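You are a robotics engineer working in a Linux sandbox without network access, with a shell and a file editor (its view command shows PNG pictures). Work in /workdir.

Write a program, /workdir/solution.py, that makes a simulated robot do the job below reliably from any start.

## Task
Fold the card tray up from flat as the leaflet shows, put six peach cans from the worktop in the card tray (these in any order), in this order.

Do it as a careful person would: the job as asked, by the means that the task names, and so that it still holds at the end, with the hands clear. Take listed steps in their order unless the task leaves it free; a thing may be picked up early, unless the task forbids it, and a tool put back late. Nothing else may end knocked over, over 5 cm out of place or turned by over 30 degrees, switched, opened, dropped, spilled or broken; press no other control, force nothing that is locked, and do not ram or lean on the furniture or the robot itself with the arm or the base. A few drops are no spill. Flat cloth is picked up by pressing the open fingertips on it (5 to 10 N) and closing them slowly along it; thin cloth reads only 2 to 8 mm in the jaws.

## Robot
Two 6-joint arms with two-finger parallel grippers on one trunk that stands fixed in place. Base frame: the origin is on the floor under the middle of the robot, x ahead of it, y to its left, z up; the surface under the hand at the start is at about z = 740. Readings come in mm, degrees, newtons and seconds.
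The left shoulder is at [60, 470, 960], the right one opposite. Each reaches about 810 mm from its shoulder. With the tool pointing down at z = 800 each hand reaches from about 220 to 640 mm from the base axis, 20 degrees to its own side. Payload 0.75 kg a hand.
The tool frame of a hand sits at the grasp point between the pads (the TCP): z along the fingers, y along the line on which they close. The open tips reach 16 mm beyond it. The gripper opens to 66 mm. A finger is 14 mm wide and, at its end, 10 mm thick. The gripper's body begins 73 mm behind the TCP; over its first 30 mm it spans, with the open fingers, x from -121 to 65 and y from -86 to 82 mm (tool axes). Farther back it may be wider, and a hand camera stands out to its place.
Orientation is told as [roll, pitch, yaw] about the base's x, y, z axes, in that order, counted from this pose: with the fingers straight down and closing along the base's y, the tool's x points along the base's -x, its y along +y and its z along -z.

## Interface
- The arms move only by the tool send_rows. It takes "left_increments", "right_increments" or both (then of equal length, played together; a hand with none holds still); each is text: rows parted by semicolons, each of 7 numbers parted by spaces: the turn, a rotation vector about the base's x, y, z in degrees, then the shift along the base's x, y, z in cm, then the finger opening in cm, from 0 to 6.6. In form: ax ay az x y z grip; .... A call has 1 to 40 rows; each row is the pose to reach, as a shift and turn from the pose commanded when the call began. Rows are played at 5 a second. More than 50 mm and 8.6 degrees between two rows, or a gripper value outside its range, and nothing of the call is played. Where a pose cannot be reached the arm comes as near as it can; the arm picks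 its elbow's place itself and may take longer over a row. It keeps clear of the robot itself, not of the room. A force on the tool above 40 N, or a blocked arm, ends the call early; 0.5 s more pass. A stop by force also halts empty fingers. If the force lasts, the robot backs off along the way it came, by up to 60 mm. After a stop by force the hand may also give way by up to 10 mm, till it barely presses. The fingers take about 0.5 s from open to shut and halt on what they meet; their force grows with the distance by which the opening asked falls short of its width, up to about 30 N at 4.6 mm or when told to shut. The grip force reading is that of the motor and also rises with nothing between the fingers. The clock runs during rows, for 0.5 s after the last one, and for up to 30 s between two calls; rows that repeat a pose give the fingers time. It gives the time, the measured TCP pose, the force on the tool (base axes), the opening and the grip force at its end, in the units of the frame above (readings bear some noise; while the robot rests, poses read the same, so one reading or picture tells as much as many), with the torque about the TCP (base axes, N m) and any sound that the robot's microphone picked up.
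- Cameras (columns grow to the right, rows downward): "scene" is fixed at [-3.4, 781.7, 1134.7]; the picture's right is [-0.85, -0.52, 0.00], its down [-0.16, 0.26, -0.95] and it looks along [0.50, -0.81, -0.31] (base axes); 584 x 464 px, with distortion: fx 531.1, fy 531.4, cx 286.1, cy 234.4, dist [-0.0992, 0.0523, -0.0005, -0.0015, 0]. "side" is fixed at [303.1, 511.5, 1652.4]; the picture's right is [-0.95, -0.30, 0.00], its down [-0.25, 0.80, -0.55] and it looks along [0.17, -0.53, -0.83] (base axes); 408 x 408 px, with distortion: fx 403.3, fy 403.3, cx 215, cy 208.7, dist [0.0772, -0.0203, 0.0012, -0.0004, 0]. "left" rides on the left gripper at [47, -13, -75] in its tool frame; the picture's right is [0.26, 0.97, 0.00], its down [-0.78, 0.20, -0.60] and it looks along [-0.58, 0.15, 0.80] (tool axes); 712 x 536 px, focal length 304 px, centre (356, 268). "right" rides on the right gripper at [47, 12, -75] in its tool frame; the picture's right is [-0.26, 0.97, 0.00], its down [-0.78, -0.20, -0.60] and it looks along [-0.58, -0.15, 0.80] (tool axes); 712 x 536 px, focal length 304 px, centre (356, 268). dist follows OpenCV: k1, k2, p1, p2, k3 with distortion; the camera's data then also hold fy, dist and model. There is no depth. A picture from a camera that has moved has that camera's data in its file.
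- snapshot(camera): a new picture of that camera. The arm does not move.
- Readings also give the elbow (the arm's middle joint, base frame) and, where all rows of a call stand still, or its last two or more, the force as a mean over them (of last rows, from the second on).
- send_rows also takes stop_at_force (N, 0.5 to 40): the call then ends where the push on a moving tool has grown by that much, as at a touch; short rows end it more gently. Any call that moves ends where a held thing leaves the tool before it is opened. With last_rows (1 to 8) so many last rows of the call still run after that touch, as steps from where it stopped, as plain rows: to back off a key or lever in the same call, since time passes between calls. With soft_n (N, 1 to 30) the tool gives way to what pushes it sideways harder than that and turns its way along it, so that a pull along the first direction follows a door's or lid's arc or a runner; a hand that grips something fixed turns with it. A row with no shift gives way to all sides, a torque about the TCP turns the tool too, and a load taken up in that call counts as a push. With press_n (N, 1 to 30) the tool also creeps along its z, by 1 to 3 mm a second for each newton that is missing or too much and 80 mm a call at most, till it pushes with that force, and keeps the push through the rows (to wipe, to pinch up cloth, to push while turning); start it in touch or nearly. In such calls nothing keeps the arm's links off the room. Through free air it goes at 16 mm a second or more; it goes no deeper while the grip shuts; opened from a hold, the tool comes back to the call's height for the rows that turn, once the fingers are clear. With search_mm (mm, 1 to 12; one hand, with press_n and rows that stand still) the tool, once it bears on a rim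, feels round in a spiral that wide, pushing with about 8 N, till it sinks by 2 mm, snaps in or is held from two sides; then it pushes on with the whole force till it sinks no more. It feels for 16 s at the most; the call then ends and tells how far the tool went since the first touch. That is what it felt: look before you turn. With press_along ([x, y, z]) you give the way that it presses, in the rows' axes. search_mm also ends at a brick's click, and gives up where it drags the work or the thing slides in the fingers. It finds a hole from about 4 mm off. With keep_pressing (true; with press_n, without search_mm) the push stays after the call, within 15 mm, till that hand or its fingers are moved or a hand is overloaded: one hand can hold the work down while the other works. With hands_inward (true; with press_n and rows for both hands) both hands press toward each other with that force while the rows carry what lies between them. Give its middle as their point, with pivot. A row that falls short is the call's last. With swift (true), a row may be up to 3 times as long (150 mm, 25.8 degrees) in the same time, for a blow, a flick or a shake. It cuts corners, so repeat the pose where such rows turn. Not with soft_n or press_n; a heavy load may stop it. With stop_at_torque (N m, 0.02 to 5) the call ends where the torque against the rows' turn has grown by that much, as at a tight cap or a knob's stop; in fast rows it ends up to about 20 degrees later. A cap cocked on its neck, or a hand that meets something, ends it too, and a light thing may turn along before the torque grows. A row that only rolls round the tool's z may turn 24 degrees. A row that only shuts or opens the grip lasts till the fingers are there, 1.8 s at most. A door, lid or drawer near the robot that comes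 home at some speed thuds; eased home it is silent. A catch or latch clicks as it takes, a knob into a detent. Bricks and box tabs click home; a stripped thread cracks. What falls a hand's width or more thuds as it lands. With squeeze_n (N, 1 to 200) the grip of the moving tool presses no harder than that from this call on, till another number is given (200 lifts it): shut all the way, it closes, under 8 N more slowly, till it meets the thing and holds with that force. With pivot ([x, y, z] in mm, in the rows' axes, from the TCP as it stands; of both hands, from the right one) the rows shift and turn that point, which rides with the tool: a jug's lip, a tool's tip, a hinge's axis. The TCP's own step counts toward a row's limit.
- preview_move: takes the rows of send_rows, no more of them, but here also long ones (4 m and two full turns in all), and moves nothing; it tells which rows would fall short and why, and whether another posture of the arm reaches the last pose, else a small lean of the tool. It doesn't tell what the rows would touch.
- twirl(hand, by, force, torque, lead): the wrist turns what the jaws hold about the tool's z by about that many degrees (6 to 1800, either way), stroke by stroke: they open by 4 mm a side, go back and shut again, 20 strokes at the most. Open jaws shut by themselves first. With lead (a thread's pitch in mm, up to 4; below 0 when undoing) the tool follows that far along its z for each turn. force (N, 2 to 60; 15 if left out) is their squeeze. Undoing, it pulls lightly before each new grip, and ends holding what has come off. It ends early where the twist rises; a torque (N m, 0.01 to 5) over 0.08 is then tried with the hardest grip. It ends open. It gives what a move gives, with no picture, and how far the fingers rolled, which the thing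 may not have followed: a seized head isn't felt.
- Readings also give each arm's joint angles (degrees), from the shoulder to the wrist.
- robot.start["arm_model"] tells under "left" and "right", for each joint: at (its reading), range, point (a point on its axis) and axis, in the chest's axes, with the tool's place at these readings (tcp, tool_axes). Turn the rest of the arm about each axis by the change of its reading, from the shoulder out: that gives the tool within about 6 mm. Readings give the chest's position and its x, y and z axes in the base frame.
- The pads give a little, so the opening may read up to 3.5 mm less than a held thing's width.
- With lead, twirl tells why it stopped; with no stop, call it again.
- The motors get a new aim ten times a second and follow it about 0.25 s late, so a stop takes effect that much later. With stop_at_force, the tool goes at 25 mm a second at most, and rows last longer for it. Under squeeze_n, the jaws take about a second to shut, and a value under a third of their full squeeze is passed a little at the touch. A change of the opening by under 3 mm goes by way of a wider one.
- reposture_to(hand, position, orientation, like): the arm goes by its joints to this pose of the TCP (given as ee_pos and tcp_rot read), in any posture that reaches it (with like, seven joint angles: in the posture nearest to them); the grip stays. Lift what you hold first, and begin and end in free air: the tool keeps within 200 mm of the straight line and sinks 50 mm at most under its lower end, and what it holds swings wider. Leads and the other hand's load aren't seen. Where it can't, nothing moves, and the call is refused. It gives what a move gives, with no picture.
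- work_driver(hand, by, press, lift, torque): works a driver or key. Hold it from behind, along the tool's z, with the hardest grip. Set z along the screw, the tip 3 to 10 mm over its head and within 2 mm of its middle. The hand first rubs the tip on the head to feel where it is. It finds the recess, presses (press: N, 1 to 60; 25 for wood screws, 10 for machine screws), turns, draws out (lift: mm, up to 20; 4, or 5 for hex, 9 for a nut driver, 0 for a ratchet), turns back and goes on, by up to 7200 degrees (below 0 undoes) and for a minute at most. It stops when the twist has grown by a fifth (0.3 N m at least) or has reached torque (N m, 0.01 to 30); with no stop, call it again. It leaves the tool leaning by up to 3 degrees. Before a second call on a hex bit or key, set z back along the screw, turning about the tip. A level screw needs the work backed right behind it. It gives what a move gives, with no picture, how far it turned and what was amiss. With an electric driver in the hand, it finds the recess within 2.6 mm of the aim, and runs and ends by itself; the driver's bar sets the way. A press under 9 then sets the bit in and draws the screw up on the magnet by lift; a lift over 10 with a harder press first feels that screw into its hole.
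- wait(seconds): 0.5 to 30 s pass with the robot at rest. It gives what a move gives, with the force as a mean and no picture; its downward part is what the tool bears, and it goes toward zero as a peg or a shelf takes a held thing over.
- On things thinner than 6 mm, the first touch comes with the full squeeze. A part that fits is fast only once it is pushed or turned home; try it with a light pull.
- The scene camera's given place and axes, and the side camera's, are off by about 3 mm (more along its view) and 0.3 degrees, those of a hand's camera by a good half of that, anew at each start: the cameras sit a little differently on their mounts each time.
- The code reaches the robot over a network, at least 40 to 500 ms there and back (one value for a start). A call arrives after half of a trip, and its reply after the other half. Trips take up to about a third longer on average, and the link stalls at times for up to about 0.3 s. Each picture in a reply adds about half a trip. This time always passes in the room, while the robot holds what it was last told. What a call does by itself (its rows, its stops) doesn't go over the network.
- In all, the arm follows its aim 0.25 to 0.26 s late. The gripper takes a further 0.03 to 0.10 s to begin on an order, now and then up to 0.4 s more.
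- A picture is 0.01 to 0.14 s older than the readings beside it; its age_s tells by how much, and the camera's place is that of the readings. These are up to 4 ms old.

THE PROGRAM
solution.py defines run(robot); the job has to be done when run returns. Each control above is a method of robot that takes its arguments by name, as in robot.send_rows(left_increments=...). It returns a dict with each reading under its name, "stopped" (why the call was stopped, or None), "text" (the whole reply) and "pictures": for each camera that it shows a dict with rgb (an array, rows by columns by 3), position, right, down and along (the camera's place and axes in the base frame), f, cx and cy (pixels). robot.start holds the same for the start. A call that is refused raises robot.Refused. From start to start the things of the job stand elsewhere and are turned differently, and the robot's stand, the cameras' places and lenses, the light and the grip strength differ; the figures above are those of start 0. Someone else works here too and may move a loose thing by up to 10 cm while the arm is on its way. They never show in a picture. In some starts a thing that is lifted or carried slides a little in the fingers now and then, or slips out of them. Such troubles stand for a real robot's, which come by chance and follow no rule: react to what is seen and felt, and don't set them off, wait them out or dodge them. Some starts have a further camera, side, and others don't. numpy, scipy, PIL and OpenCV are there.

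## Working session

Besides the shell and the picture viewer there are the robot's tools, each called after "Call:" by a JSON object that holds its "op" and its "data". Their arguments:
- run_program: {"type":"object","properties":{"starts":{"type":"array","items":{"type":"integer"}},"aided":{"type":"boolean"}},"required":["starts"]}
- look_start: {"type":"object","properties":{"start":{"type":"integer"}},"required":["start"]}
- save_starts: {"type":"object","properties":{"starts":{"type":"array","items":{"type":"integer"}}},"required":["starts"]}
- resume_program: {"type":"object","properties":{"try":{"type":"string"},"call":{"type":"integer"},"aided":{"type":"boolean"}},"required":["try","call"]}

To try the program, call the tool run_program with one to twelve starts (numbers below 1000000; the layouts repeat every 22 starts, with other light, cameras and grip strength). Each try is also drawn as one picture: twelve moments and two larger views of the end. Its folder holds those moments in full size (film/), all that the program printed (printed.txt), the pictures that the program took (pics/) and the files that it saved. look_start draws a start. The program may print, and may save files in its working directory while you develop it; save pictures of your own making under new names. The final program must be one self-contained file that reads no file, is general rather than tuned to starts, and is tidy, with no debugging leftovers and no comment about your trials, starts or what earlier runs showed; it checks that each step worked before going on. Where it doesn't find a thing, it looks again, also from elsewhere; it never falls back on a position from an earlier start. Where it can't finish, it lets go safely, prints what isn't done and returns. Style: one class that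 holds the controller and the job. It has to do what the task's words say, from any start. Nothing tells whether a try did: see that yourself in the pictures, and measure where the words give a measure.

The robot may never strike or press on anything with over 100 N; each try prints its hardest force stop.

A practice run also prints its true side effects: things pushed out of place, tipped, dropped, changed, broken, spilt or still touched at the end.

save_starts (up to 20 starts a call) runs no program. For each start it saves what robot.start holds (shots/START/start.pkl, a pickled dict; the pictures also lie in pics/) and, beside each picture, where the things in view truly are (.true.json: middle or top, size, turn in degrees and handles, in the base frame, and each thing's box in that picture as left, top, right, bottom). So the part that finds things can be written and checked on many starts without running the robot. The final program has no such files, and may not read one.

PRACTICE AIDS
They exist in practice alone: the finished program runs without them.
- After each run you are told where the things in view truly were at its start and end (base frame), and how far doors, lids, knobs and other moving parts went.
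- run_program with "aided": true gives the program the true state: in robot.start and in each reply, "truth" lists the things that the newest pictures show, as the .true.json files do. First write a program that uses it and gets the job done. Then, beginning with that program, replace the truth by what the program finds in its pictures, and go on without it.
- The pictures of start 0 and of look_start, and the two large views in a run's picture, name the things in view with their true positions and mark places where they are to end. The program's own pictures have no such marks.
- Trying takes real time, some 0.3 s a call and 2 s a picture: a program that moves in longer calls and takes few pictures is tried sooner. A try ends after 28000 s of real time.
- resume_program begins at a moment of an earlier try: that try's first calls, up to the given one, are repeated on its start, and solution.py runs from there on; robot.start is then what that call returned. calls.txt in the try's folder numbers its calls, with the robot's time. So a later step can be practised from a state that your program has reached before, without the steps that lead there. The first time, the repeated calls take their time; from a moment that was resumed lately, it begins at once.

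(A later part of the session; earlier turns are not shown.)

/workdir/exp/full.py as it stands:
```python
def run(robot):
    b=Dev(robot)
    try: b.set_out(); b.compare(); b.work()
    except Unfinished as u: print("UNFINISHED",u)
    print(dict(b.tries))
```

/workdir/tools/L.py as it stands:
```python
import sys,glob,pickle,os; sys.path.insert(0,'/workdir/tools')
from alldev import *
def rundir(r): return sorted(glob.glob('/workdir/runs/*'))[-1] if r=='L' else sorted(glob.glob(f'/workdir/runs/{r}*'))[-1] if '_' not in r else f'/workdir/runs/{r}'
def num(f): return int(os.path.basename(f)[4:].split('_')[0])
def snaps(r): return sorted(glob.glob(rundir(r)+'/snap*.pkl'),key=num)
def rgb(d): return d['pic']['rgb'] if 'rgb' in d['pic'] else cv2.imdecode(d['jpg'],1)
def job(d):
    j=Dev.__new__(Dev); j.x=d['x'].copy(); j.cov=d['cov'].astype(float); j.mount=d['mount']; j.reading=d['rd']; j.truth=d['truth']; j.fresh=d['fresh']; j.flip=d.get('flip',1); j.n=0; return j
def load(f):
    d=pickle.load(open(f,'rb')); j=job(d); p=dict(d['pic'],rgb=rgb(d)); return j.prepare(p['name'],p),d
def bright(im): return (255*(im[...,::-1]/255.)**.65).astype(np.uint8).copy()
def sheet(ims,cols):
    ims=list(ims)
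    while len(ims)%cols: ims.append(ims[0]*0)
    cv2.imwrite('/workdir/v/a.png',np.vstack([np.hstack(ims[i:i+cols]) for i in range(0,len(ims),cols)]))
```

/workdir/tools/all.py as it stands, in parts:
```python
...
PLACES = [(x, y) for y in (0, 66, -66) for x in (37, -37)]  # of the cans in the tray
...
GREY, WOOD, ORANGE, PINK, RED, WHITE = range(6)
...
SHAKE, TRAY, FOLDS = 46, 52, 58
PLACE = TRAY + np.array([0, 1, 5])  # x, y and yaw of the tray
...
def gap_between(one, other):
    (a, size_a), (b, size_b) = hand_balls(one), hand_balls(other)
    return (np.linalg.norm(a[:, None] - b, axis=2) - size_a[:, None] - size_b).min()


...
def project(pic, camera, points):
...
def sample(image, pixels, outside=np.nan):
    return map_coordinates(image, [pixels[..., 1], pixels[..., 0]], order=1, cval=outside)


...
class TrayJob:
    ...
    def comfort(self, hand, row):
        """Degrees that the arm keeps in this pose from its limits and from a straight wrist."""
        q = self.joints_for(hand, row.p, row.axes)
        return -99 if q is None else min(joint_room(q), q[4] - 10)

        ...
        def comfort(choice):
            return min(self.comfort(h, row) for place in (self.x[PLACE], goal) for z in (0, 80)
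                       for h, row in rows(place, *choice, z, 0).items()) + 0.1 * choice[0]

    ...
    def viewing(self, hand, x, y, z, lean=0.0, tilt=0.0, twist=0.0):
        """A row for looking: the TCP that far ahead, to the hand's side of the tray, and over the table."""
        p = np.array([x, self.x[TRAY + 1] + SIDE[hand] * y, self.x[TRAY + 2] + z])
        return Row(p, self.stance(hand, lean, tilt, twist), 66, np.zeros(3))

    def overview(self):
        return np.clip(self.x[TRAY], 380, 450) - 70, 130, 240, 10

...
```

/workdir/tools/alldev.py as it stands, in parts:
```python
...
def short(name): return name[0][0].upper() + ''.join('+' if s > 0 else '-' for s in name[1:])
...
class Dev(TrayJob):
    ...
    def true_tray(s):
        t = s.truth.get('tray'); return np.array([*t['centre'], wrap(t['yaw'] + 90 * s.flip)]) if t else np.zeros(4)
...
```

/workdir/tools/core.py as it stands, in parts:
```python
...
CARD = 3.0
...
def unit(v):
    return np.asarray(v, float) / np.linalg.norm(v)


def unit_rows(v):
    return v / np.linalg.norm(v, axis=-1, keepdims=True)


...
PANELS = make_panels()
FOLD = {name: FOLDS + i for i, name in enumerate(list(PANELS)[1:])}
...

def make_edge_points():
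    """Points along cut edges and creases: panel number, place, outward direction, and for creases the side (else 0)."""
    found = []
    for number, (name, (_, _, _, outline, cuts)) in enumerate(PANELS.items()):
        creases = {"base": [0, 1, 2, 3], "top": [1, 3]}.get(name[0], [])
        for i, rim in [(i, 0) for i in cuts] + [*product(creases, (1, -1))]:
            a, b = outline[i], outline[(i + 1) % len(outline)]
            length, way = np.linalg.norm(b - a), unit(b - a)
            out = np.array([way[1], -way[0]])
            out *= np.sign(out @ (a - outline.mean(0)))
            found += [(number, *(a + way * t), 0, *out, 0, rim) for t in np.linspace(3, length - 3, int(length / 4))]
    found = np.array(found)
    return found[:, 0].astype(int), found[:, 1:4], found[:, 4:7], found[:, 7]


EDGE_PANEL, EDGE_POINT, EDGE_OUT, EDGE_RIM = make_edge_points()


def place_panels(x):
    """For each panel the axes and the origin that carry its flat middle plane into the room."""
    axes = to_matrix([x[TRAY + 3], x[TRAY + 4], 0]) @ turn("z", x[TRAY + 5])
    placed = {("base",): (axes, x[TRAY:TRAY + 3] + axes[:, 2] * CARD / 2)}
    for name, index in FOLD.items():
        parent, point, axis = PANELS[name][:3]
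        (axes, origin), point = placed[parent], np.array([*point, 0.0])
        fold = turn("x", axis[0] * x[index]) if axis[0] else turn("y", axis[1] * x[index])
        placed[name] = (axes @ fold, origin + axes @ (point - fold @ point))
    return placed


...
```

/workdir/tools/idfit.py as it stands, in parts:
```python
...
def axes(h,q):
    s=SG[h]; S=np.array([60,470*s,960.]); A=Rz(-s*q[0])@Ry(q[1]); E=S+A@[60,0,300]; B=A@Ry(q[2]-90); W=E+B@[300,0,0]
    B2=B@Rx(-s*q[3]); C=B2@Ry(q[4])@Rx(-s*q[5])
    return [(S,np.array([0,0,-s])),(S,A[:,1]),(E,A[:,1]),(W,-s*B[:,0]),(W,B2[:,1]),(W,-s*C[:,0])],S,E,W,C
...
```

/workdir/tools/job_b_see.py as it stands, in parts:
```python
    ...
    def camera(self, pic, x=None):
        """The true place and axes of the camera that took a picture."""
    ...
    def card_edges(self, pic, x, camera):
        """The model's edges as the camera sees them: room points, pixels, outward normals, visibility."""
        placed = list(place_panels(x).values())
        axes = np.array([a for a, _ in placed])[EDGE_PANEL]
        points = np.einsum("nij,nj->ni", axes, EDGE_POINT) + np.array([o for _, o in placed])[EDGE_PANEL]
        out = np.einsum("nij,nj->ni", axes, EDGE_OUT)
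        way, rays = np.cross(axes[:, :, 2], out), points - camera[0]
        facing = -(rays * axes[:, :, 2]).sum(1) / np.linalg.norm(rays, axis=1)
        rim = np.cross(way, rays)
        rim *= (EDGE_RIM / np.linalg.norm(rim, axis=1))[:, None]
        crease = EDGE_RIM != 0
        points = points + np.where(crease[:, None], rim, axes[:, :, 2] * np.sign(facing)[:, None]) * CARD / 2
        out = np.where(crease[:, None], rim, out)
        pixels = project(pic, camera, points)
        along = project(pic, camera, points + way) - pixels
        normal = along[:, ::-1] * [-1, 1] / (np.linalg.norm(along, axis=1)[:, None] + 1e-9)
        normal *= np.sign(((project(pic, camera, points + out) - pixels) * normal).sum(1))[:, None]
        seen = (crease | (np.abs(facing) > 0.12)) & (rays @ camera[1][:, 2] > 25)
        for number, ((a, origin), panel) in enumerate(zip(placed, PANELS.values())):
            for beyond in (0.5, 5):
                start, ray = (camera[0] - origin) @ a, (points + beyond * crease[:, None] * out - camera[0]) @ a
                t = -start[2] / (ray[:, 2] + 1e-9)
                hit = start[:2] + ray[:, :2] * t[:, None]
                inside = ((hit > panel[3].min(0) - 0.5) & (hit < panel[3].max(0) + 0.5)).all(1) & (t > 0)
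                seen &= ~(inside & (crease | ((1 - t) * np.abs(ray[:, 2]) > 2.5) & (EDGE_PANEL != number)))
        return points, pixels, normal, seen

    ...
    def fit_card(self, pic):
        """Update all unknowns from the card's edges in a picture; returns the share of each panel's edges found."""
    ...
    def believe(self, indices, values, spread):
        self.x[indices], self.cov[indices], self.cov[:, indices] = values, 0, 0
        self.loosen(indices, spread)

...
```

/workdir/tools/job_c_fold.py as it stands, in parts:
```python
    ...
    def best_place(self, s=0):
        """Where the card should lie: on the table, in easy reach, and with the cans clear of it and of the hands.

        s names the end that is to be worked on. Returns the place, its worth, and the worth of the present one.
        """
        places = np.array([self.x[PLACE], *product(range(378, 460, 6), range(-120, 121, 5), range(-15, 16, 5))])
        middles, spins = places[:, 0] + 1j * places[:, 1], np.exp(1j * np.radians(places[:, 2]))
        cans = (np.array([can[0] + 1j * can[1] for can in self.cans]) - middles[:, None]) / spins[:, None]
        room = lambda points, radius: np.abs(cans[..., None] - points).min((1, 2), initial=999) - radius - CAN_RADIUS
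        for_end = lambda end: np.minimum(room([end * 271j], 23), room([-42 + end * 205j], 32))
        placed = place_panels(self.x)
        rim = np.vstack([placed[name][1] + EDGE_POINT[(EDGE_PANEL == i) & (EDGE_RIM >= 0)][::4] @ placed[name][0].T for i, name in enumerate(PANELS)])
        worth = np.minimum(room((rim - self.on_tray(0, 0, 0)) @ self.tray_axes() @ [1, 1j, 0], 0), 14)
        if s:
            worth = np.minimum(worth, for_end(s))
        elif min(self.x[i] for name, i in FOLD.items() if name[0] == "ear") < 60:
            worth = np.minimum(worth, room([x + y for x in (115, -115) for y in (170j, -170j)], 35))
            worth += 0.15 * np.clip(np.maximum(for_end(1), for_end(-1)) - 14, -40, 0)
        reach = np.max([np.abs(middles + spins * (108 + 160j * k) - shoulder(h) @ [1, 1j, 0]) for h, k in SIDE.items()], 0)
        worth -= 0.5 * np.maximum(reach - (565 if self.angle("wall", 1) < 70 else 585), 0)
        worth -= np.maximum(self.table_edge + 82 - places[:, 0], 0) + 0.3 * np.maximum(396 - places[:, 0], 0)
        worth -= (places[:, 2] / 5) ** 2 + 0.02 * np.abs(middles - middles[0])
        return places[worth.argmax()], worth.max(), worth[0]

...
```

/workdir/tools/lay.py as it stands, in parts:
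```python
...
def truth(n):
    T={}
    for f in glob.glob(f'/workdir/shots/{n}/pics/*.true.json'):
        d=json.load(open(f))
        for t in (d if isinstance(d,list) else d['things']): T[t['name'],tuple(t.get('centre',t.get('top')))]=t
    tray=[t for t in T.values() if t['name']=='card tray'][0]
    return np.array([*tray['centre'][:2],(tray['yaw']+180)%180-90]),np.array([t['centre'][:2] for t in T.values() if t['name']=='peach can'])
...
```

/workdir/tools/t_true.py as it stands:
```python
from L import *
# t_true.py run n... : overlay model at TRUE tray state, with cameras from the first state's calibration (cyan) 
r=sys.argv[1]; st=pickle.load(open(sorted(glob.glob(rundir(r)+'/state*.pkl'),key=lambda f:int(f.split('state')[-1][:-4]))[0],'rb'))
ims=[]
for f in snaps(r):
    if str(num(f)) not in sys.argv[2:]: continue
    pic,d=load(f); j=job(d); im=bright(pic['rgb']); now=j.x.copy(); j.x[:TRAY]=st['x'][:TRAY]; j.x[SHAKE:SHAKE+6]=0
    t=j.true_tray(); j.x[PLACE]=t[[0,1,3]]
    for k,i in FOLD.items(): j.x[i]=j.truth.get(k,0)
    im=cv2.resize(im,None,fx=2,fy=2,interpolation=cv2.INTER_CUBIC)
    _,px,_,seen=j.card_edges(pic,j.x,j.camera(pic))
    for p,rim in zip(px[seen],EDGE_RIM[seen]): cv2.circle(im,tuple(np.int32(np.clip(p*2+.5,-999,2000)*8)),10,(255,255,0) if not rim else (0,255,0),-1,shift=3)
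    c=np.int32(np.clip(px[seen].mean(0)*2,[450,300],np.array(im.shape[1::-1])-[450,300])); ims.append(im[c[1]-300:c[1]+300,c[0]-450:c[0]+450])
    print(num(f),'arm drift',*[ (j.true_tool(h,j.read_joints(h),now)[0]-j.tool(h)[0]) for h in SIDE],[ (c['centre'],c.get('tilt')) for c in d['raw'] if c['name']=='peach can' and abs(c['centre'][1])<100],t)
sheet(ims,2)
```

View /workdir/v/a.png

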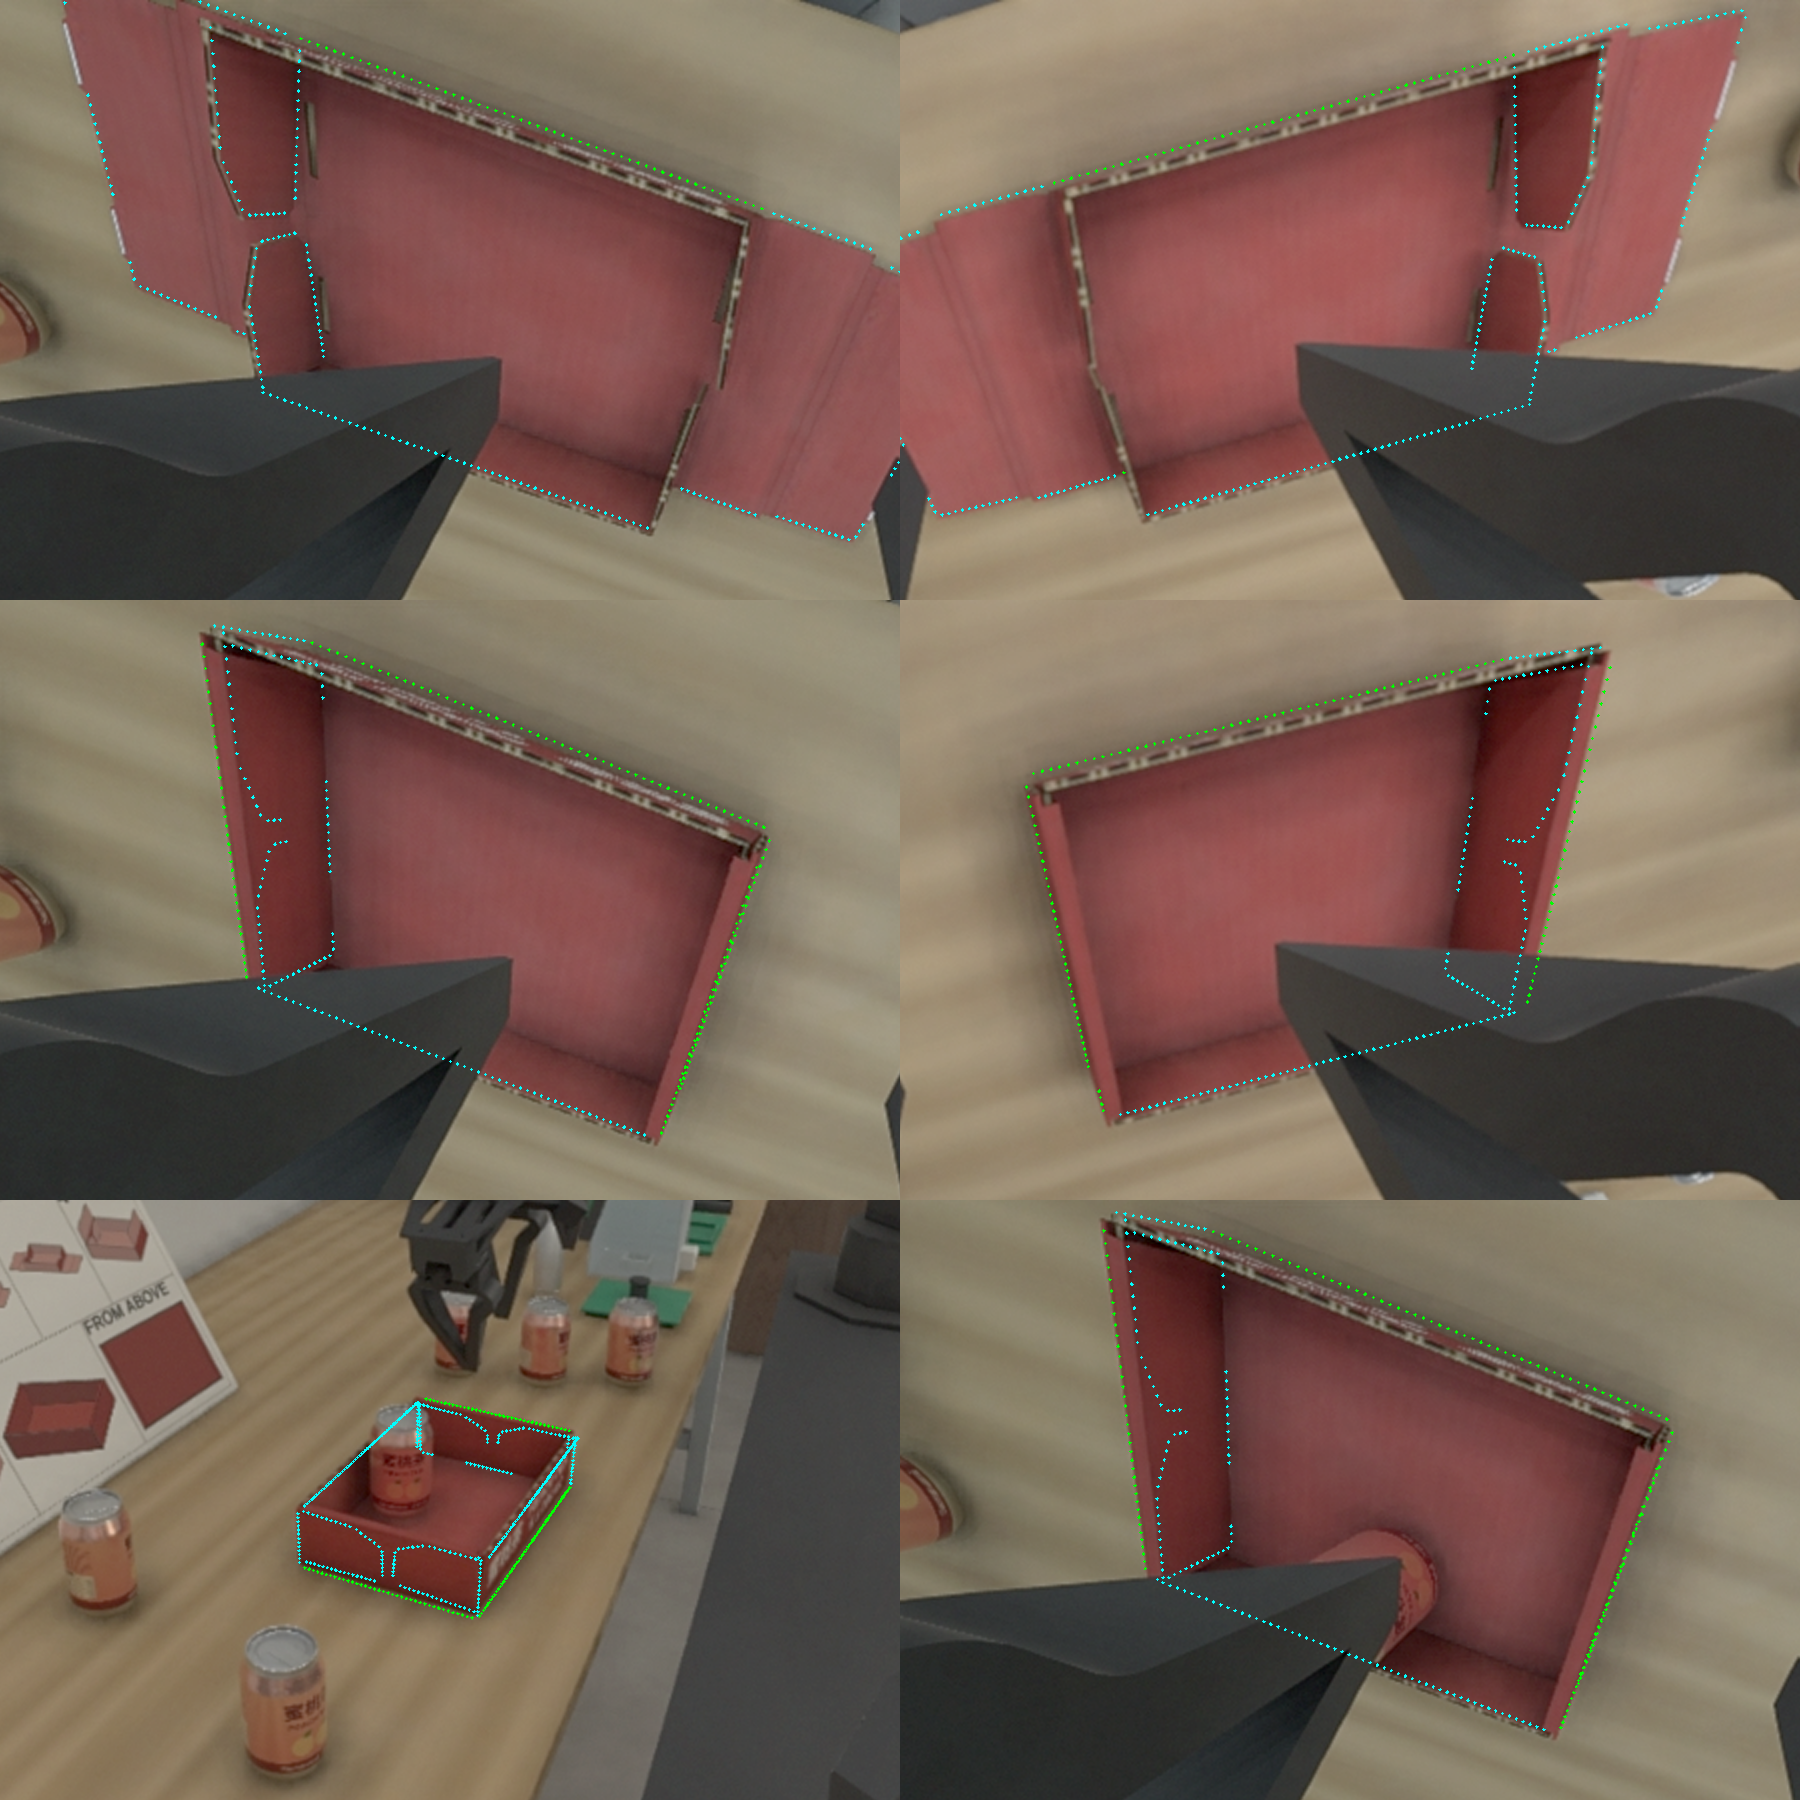

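```bash
cd /workdir/tools
cat > t_view.py <<'E'
from L import *
from scipy.ndimage import distance_transform_edt
f=[f for f in snaps('050_start14') if num(f)==545][0]; pic,d=load(f); j=job(d)
mask=(pic['light']<75)&(pic['kind']==GREY); mask[:160]=0; mask=cv2.morphologyEx(np.uint8(mask),cv2.MORPH_OPEN,np.ones((5,5)))
free=np.pad(mask==0,1); dist=distance_transform_edt(free)[1:-1,1:-1]-distance_transform_edt(~free)[1:-1,1:-1]
j.x[:TRAY]=0; j.x[PLACE]=[410,0,0]; h='left'
a=np.linspace(0,2*np.pi,8,endpoint=False)
lids=np.array([[x+28*np.cos(t),y+28*np.sin(t),93] for x,y in PLACES for t in a]+[[x,y,53] for x in(78,-78) for y in (115,0,-115)])
res=[]
for dx,y,z,lean,tilt,twist in product(range(-70,61,15),(90,110,130),(220,250,280,310),(10,20,30),(-10,0,10,20),(-30,-15,0,15,30)):
    j.x[PLACE]=[410,0,0]; row=j.viewing(h,410+dx,y,z,lean,tilt,twist); o,l=j.mount[h]
    px=project(pic,(row.p+row.axes@o,row.axes@l),lids+[410,0,740]); m=sample(dist,px,-30).min()
    if m<0: continue
    g=gap_between(row,j.viewing('right',410+dx,y,z,lean,tilt,twist)); c=99
    for tx,ty in ((380,70),(450,-70),(450,70)):
        j.x[PLACE]=[tx,ty,0]; c=min(c,j.comfort(h,j.viewing(h,tx+dx,y,z,lean,tilt,twist)))
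    res.append((min(m,2*c,g),m,c,g,dx,y,z,lean,tilt,twist))
for r in sorted(res)[::-1][:15]: print(np.array(r))
E
python t_view.py
```

```text
[ 30.1  30.1  33.9  94.4 -40.   90.  310.   30.    0.  -15. ]
[ 29.1  29.1  46.8 174.4 -70.  130.  310.   30.  -10.   15. ]
[ 28.6  28.6  45.6 134.4 -70.  110.  310.   30.  -10.   15. ]
[ 27.   27.   33.9 100.9 -40.   90.  310.   30.    0.  -30. ]
[ 26.5  26.5  38.3  74.6 -70.   90.  310.   20.  -10.   15. ]
[ 25.4  25.4  17.7 140.9 -10.  110.  310.   30.   10.  -30. ]
[ 24.3  24.3  33.4 174.4 -55.  130.  310.   30.   20.   15. ]
[ 23.9  23.9  25.2 180.9 -10.  130.  310.   30.   10.   30. ]
[ 23.6  23.6  26.1 125.7 -40.  110.  310.   20.    0.   30. ]
[ 23.5  23.5  48.5 180.9 -55.  130.  310.   30.    0.   30. ]
[ 23.2  23.2  36.9 174.4 -70.  130.  310.   30.   20.   15. ]
[ 22.5  22.5  44.6 172.2 -40.  130.  310.   30.    0.    0. ]
[ 22.3  22.3  31.2 125.7 -55.  110.  310.   20.    0.   30. ]
[ 22.3  22.3  35.1 134.4 -25.  110.  310.   30.    0.   15. ]
[ 22.2  22.2  39.6 134.4 -40.  110.  310.   30.    0.  -15. ]
```

```bash
cd /workdir/tools; cat lay.py | head -12; cat > t_view2.py <<'E'
from L import *
from lay import truth
from scipy.ndimage import distance_transform_edt
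C=np.vstack([truth(n)[1] for n in range(22)]); print(C[:,0].min(),C[:,0].max(),np.abs(C[:,1]).min(),np.abs(C[:,1]).max())
f=[f for f in snaps('050_start14') if num(f)==545][0]; pic,d=load(f); j=job(d)
mask=(pic['light']<75)&(pic['kind']==GREY); mask[:160]=0; mask=cv2.morphologyEx(np.uint8(mask),cv2.MORPH_OPEN,np.ones((5,5)))
free=np.pad(mask==0,1); dist=distance_transform_edt(free)[1:-1,1:-1]-distance_transform_edt(~free)[1:-1,1:-1]
j.x[:TRAY]=0; j.x[PLACE]=[410,0,0]; h='left'
a=np.linspace(0,2*np.pi,8,endpoint=False)
xs,ys=np.arange(220,701,30),np.arange(120,521,40)
P=np.array([[[x+28*np.cos(t),y+28*np.sin(t),830] for t in a]+[[x,y,760]] for x in xs for y in ys])
def cover(v):
    row=j.viewing(h,*v); o,l=j.mount[h]; cam=(row.p+row.axes@o,row.axes@l)
    r=P[:,0]-cam[0]; steep=-r[:,2]/np.linalg.norm(r,axis=1)
    return (sample(dist,project(pic,cam,P),-30).min(1)>3)*(steep>.55), j.comfort(h,row)
V={v:cover(v) for v in product(range(240,521,40),(260,300,340),(300,340),(0,10),(-20,-10,0,10),(-30,-15,0,15))}
V={v:c[0] for v,c in V.items() if c[1]>15}
def show(vs):
    n=sum(cover(v)[0]*1 for v in vs); print(vs,(n>0).mean()); print(n.reshape(len(xs),-1).T)
show([(370,100,300,30),(300,300,240),(450,300,240,0,-15)])
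got=cover((370,100,300,30))[0]*1.; pick=[]
W=np.exp(-((P[:,-1,0]-450)/300)**2-((P[:,-1,1]-320)/250)**2)
for it in range(9):
    if len(pick)==3: got=got-V[pick.pop(0)]
    v=max(V,key=lambda v:(W*(np.minimum(got+V[v],1)+.15*np.minimum(got+V[v],2))).sum()); pick.append(v); got=got+V[v]
show([(370,100,300,30)]+pick)
show([(370,100,300,30),(280,300,320,0,0),(400,300,320,0,0),(500,300,320,0,-10)])
E
python t_view2.py
```

```text
import sys,json,glob,pickle; sys.path.insert(0,'/workdir/tools')
from all import *
def truth(n):
    T={}
    for f in glob.glob(f'/workdir/shots/{n}/pics/*.true.json'):
        d=json.load(open(f))
        for t in (d if isinstance(d,list) else d['things']): T[t['name'],tuple(t.get('centre',t.get('top')))]=t
    tray=[t for t in T.values() if t['name']=='card tray'][0]
    return np.array([*tray['centre'][:2],(tray['yaw']+180)%180-90]),np.array([t['centre'][:2] for t in T.values() if t['name']=='peach can'])
def rect(pic,z=740,res=3):
    X,Y=np.meshgrid(np.arange(900,120,-res),np.arange(520,-520,-res),indexing='ij'); P=np.stack([X,Y,0*X+z],-1).astype(float)
    cam=TrayJob.given_camera(pic); px=project(pic,cam,P).astype(np.float32)
254.0 683.0 193.0 398.0
[(370, 100, 300, 30), (300, 300, 240), (450, 300, 240, 0, -15)] 0.4919786096256685
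[[0 0 0 2 2 1 0 0 0 0 1 2 1 1 1 1 1]
 [0 0 0 2 2 0 0 0 0 1 1 1 0 1 1 1 1]
 [0 0 0 1 1 0 0 0 0 1 1 0 0 0 0 1 1]
 [0 0 1 1 0 0 0 0 1 2 2 1 0 0 0 1 1]
 [0 0 1 1 1 1 1 1 2 2 2 2 1 1 1 1 0]
 [0 0 1 1 1 1 1 1 2 2 2 2 1 1 1 1 0]
 [0 1 1 1 1 1 1 1 2 2 2 2 1 1 1 0 0]
 [0 1 1 1 0 0 0 2 2 2 2 0 0 0 1 0 0]
 [0 1 0 0 0 0 0 1 1 0 1 0 0 0 0 0 0]
 [0 1 0 0 0 0 0 1 1 0 0 0 0 0 0 0 0]
 [0 0 1 0 0 0 0 0 1 0 0 0 0 0 0 0 0]]
[(370, 100, 300, 30), (280, 340, 340, 0, 10, 0), (280, 340, 340, 0, -20, 0), (280, 260, 340, 0, 10, 15)] 0.9946524064171123
[[1 2 1 2 2 1 1 1 2 2 2 2 2 2 2 2 2]
 [1 2 2 2 1 1 2 2 2 2 1 1 1 2 2 2 2]
 [1 2 2 2 2 2 2 2 2 1 1 1 1 1 2 3 3]
 [2 2 2 1 1 2 2 2 2 1 2 2 2 2 2 2 3]
 [2 2 2 2 2 2 3 3 3 3 3 3 3 3 3 2 2]
 [2 2 2 2 3 3 3 3 3 3 3 3 3 3 3 2 2]
 [2 2 2 2 3 2 2 2 2 3 3 3 3 3 3 2 2]
 [2 2 2 3 3 2 2 2 2 2 2 2 2 2 3 2 2]
 [2 2 2 2 2 2 2 2 2 2 2 2 2 2 1 1 1]
 [2 2 2 2 1 1 1 2 2 2 2 2 2 2 1 1 1]
 [2 2 2 1 1 1 1 1 1 1 1 1 1 1 1 1 0]]
[(370, 100, 300, 30), (280, 300, 320, 0, 0), (400, 300, 320, 0, 0), (500, 300, 320, 0, -10)] 0.8556149732620321
[[0 0 0 2 2 2 0 1 1 1 0 2 2 2 2 1 1]
 [0 0 1 2 2 0 1 1 1 0 0 1 1 2 1 1 1]
 [0 0 1 1 2 0 1 1 1 0 1 2 2 2 1 2 2]
 [0 1 1 1 1 1 1 2 2 1 2 3 3 3 2 1 3]
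 [0 1 1 1 1 2 2 2 2 2 3 3 3 3 3 2 2]
 [0 1 1 1 1 2 2 2 2 3 3 3 3 3 3 2 2]
 [1 1 1 1 2 2 2 2 2 3 3 3 3 3 3 2 2]
 [1 1 1 1 2 2 2 2 2 3 3 3 3 3 3 2 2]
 [1 1 1 1 2 1 1 1 3 2 2 2 3 3 2 1 1]
 [1 1 1 1 1 1 1 0 1 1 2 2 1 1 1 1 1]
 [1 1 0 1 1 1 0 0 1 1 1 0 0 0 0 0 0]]
```

```bash
cd /workdir/tools; cat > t_fit.py <<'E'
from L import *
import collections
# t_fit.py run... : redo each locate group from truth + noise; report errors by stage
rng=np.random.default_rng(0); out=collections.defaultdict(list); V='-v' in sys.argv
for r in [a for a in sys.argv[1:] if a!='-v']:
    fs=snaps(r); st=pickle.load(open(sorted(glob.glob(rundir(r)+'/state*.pkl'),key=lambda f:int(f.split('state')[-1][:-4]))[0],'rb'))
    for i,f in enumerate(fs[:-2]):
        if not f.endswith('scene.pkl') or num(f)<25 or num(f)>560: continue
        g=[f]
        while i+len(g)<len(fs) and num(fs[i+len(g)])==num(g[-1])+1 and fs[i+len(g)].endswith(('left.pkl','right.pkl')): g.append(fs[i+len(g)])
        if len(g)<2: continue
        P=[load(x) for x in g]; d=P[-1][1]; j=job(d); j.x=st['x'].copy(); j.cov=st['cov'].copy(); t=j.true_tray(); tr=np.array([j.truth.get(k,0) for k in FOLD]); fo=np.array(list(FOLD.values()))
        j.believe(PLACE,t[[0,1,3]]+rng.normal(0,[3,3,1.2]),[3.5,3.5,1.5]); up=np.abs(tr)>1.5
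        j.believe(fo,tr+up*rng.normal(0,3,len(fo)),np.where(up,4,.1))
        for p,_ in P[::-1]: j.fit_card(p)
        e=np.r_[j.x[PLACE]-t[[0,1,3]]]; fr=set().union(*[p[1]['fresh'] for p in P]); ef={short(k):j.x[i]-j.truth[k] for k,i in FOLD.items() if k in fr and abs(j.truth[k])>1.5}
        stage=('flat' if tr[:2].max()<40 else 'wall' if tr[:2].min()<40 else 'walls' if max(j.truth.get(('outer',s),0) for s in (1,-1))<70 else 'one' if min(j.truth.get(('outer',s),0) for s in (1,-1))<70 else 'done')
        out[stage].append(np.r_[e,[np.sqrt(np.mean([v*v for k,v in ef.items() if k[0]==c] or [np.nan])) for c in 'WEOTI']])
        if V: print(r,num(f),stage,e,{k:round(v) for k,v in ef.items() if abs(v)>3})
for k,v in out.items(): v=np.array(v); print(k,len(v),'mean',np.nanmean(v[:,:3],0),'rms',np.sqrt(np.nanmean(v**2,0)),'max',np.nanmax(np.abs(v),0))
E
python t_fit.py 050_start14 050_start11 2>&1 | grep -v -i warn
python - <<'E'
import re
s=open('core.py').read()
old=s[s.index('def make_edge_points'):s.index('def place_panels')]
new='''def make_edge_points():
    """Points along cut edges and creases: panel number, place, outward direction, side, and whether on a crease."""
    found = []
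    for number, (name, (_, _, _, outline, cuts)) in enumerate(PANELS.items()):
        creases = {"base": [1, 3], "top": [1, 3]}.get(name[0], [])
        for i, side in product(cuts + creases, (1, -1)):
            a, b = outline[i], outline[(i + 1) % len(outline)]
            length, way = np.linalg.norm(b - a), unit(b - a)
            out = np.array([way[1], -way[0]])
            out *= np.sign(out @ (a - outline.mean(0)))
            found += [(number, *(a + way * t), 0, *out, 0, side, i in creases)
                      for t in np.linspace(3, length - 3, int(length / 4))]
    found = np.array(found)
    return found[:, 0].astype(int), found[:, 1:4], found[:, 4:7], found[:, 7], found[:, 8] > 0


EDGE_PANEL, EDGE_POINT, EDGE_OUT, EDGE_SIDE, ON_CREASE = make_edge_points()


'''
open('core.py','w').write(s.replace(old,new))
s=open('job_b_see.py').read()
old=s[s.index('        way, rays = np.cross'):s.index('        return points, pixels, normal, seen')]
new='''        way, rays = np.cross(axes[:, :, 2], out), unit_rows(points - camera[0])
        face, rim = axes[:, :, 2] * EDGE_SIDE[:, None], unit_rows(np.cross(way, rays)) * EDGE_SIDE[:, None]
        facing, onto_cut = (rays * face).sum(1) < -0.12, (rays * out).sum(1) < -0.7
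        points = points + np.where(ON_CREASE[:, None], rim, face) * CARD / 2
        out = np.where(ON_CREASE[:, None], rim, np.where(facing[:, None], out, -face))
        pixels = project(pic, camera, points)
        along = project(pic, camera, points + way) - pixels
        normal = along[:, ::-1] * [-1, 1] / (np.linalg.norm(along, axis=1)[:, None] + 1e-9)
        normal *= np.sign(((project(pic, camera, points + out) - pixels) * normal).sum(1))[:, None]
        seen = (ON_CREASE | facing | onto_cut & (EDGE_SIDE > 0)) & (rays @ camera[1][:, 2] > 0.3)
        for number, ((a, origin), panel) in enumerate(zip(placed, PANELS.values())):
            for beyond in (0.5, 5):
                start, ray = (camera[0] - origin) @ a, (points + beyond * ON_CREASE[:, None] * out - camera[0]) @ a
                t = -start[2] / (ray[:, 2] + 1e-9)
                hit = start[:2] + ray[:, :2] * t[:, None]
                inside = ((hit > panel[3].min(0) - 0.5) & (hit < panel[3].max(0) + 0.5)).all(1) & (t > 0)
                seen &= ~(inside & (ON_CREASE | ((1 - t) * np.abs(ray[:, 2]) > 1) & (EDGE_PANEL != number)))
'''
open('job_b_see.py','w').write(s.replace(old,new))
E
sed -i 's/(EDGE_RIM >= 0)/(EDGE_SIDE > 0)/' job_c_fold.py; sed -i 's/EDGE_RIM\[seen\]/ON_CREASE[seen]/' t_true.py; cd ..; ./mk.sh exp/full.py; cd tools; python t_fit.py 050_start14 050_start11 2>&1 | grep -v -i warn
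```

```text
  for k,v in out.items(): v=np.array(v); print(k,len(v),'mean',np.nanmean(v[:,:3],0),'rms',np.sqrt(np.nanmean(v**2,0)),'max',np.nanmax(np.abs(v),0))
  for k,v in out.items(): v=np.array(v); print(k,len(v),'mean',np.nanmean(v[:,:3],0),'rms',np.sqrt(np.nanmean(v**2,0)),'max',np.nanmax(np.abs(v),0))
flat 22 mean [ 1.2 -0.7  0.1] rms [1.7 1.1 0.3 0.1 nan nan nan nan] max [3.1 2.  0.5 0.2 nan nan nan nan]
wall 18 mean [ 1.4 -0.5  0.1] rms [2.  0.9 0.2 0.3 2.1 nan nan nan] max [4.2 1.7 0.4 0.6 4.  nan nan nan]
walls 20 mean [ 1.6 -0.5 -0.3] rms [2.1 0.9 0.6 0.6 1.6 1.1 1.3 nan] max [3.6 2.  1.7 1.4 3.1 1.5 2.  nan]
one 44 mean [ 3.8 -0.3 -0.2] rms [4.8 1.2 0.3 3.1 3.8 2.1 3.3 3.2] max [ 7.8  3.2  0.5  6.5  7.9  6.7 13.2  8.1]
done 5 mean [ 3.8 -1.3  0.3] rms [4.5 1.6 0.3 1.  4.9 2.2 3.2 1.9] max [7.1 2.8 0.4 1.4 8.  2.8 5.9 3.8]
  for k,v in out.items(): v=np.array(v); print(k,len(v),'mean',np.nanmean(v[:,:3],0),'rms',np.sqrt(np.nanmean(v**2,0)),'max',np.nanmax(np.abs(v),0))
  for k,v in out.items(): v=np.array(v); print(k,len(v),'mean',np.nanmean(v[:,:3],0),'rms',np.sqrt(np.nanmean(v**2,0)),'max',np.nanmax(np.abs(v),0))
flat 22 mean [ 1.2 -0.7  0.1] rms [1.7 1.1 0.3 0.1 nan nan nan nan] max [3.1 2.  0.5 0.2 nan nan nan nan]
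wall 18 mean [ 1.4 -0.5  0.1] rms [2.1 0.9 0.2 0.3 2.1 nan nan nan] max [4.2 1.7 0.4 0.6 4.  nan nan nan]
walls 20 mean [ 1.1 -0.5 -0.2] rms [1.7 0.9 0.3 0.6 1.6 1.  1.3 nan] max [3.2 2.  0.6 1.  4.  1.5 2.1 nan]
one 44 mean [ 0.9 -0.3 -0.2] rms [1.5 1.  0.3 0.9 2.5 1.6 3.3 3.2] max [ 3.1  2.5  0.6  3.4  5.5  3.9 13.1  7.9]
done 5 mean [ 1.  -0.8  0.4] rms [1.3 1.6 0.4 1.5 4.5 2.1 3.  1.5] max [2.3 3.  0.5 2.5 6.1 3.  5.2 2.4]
```

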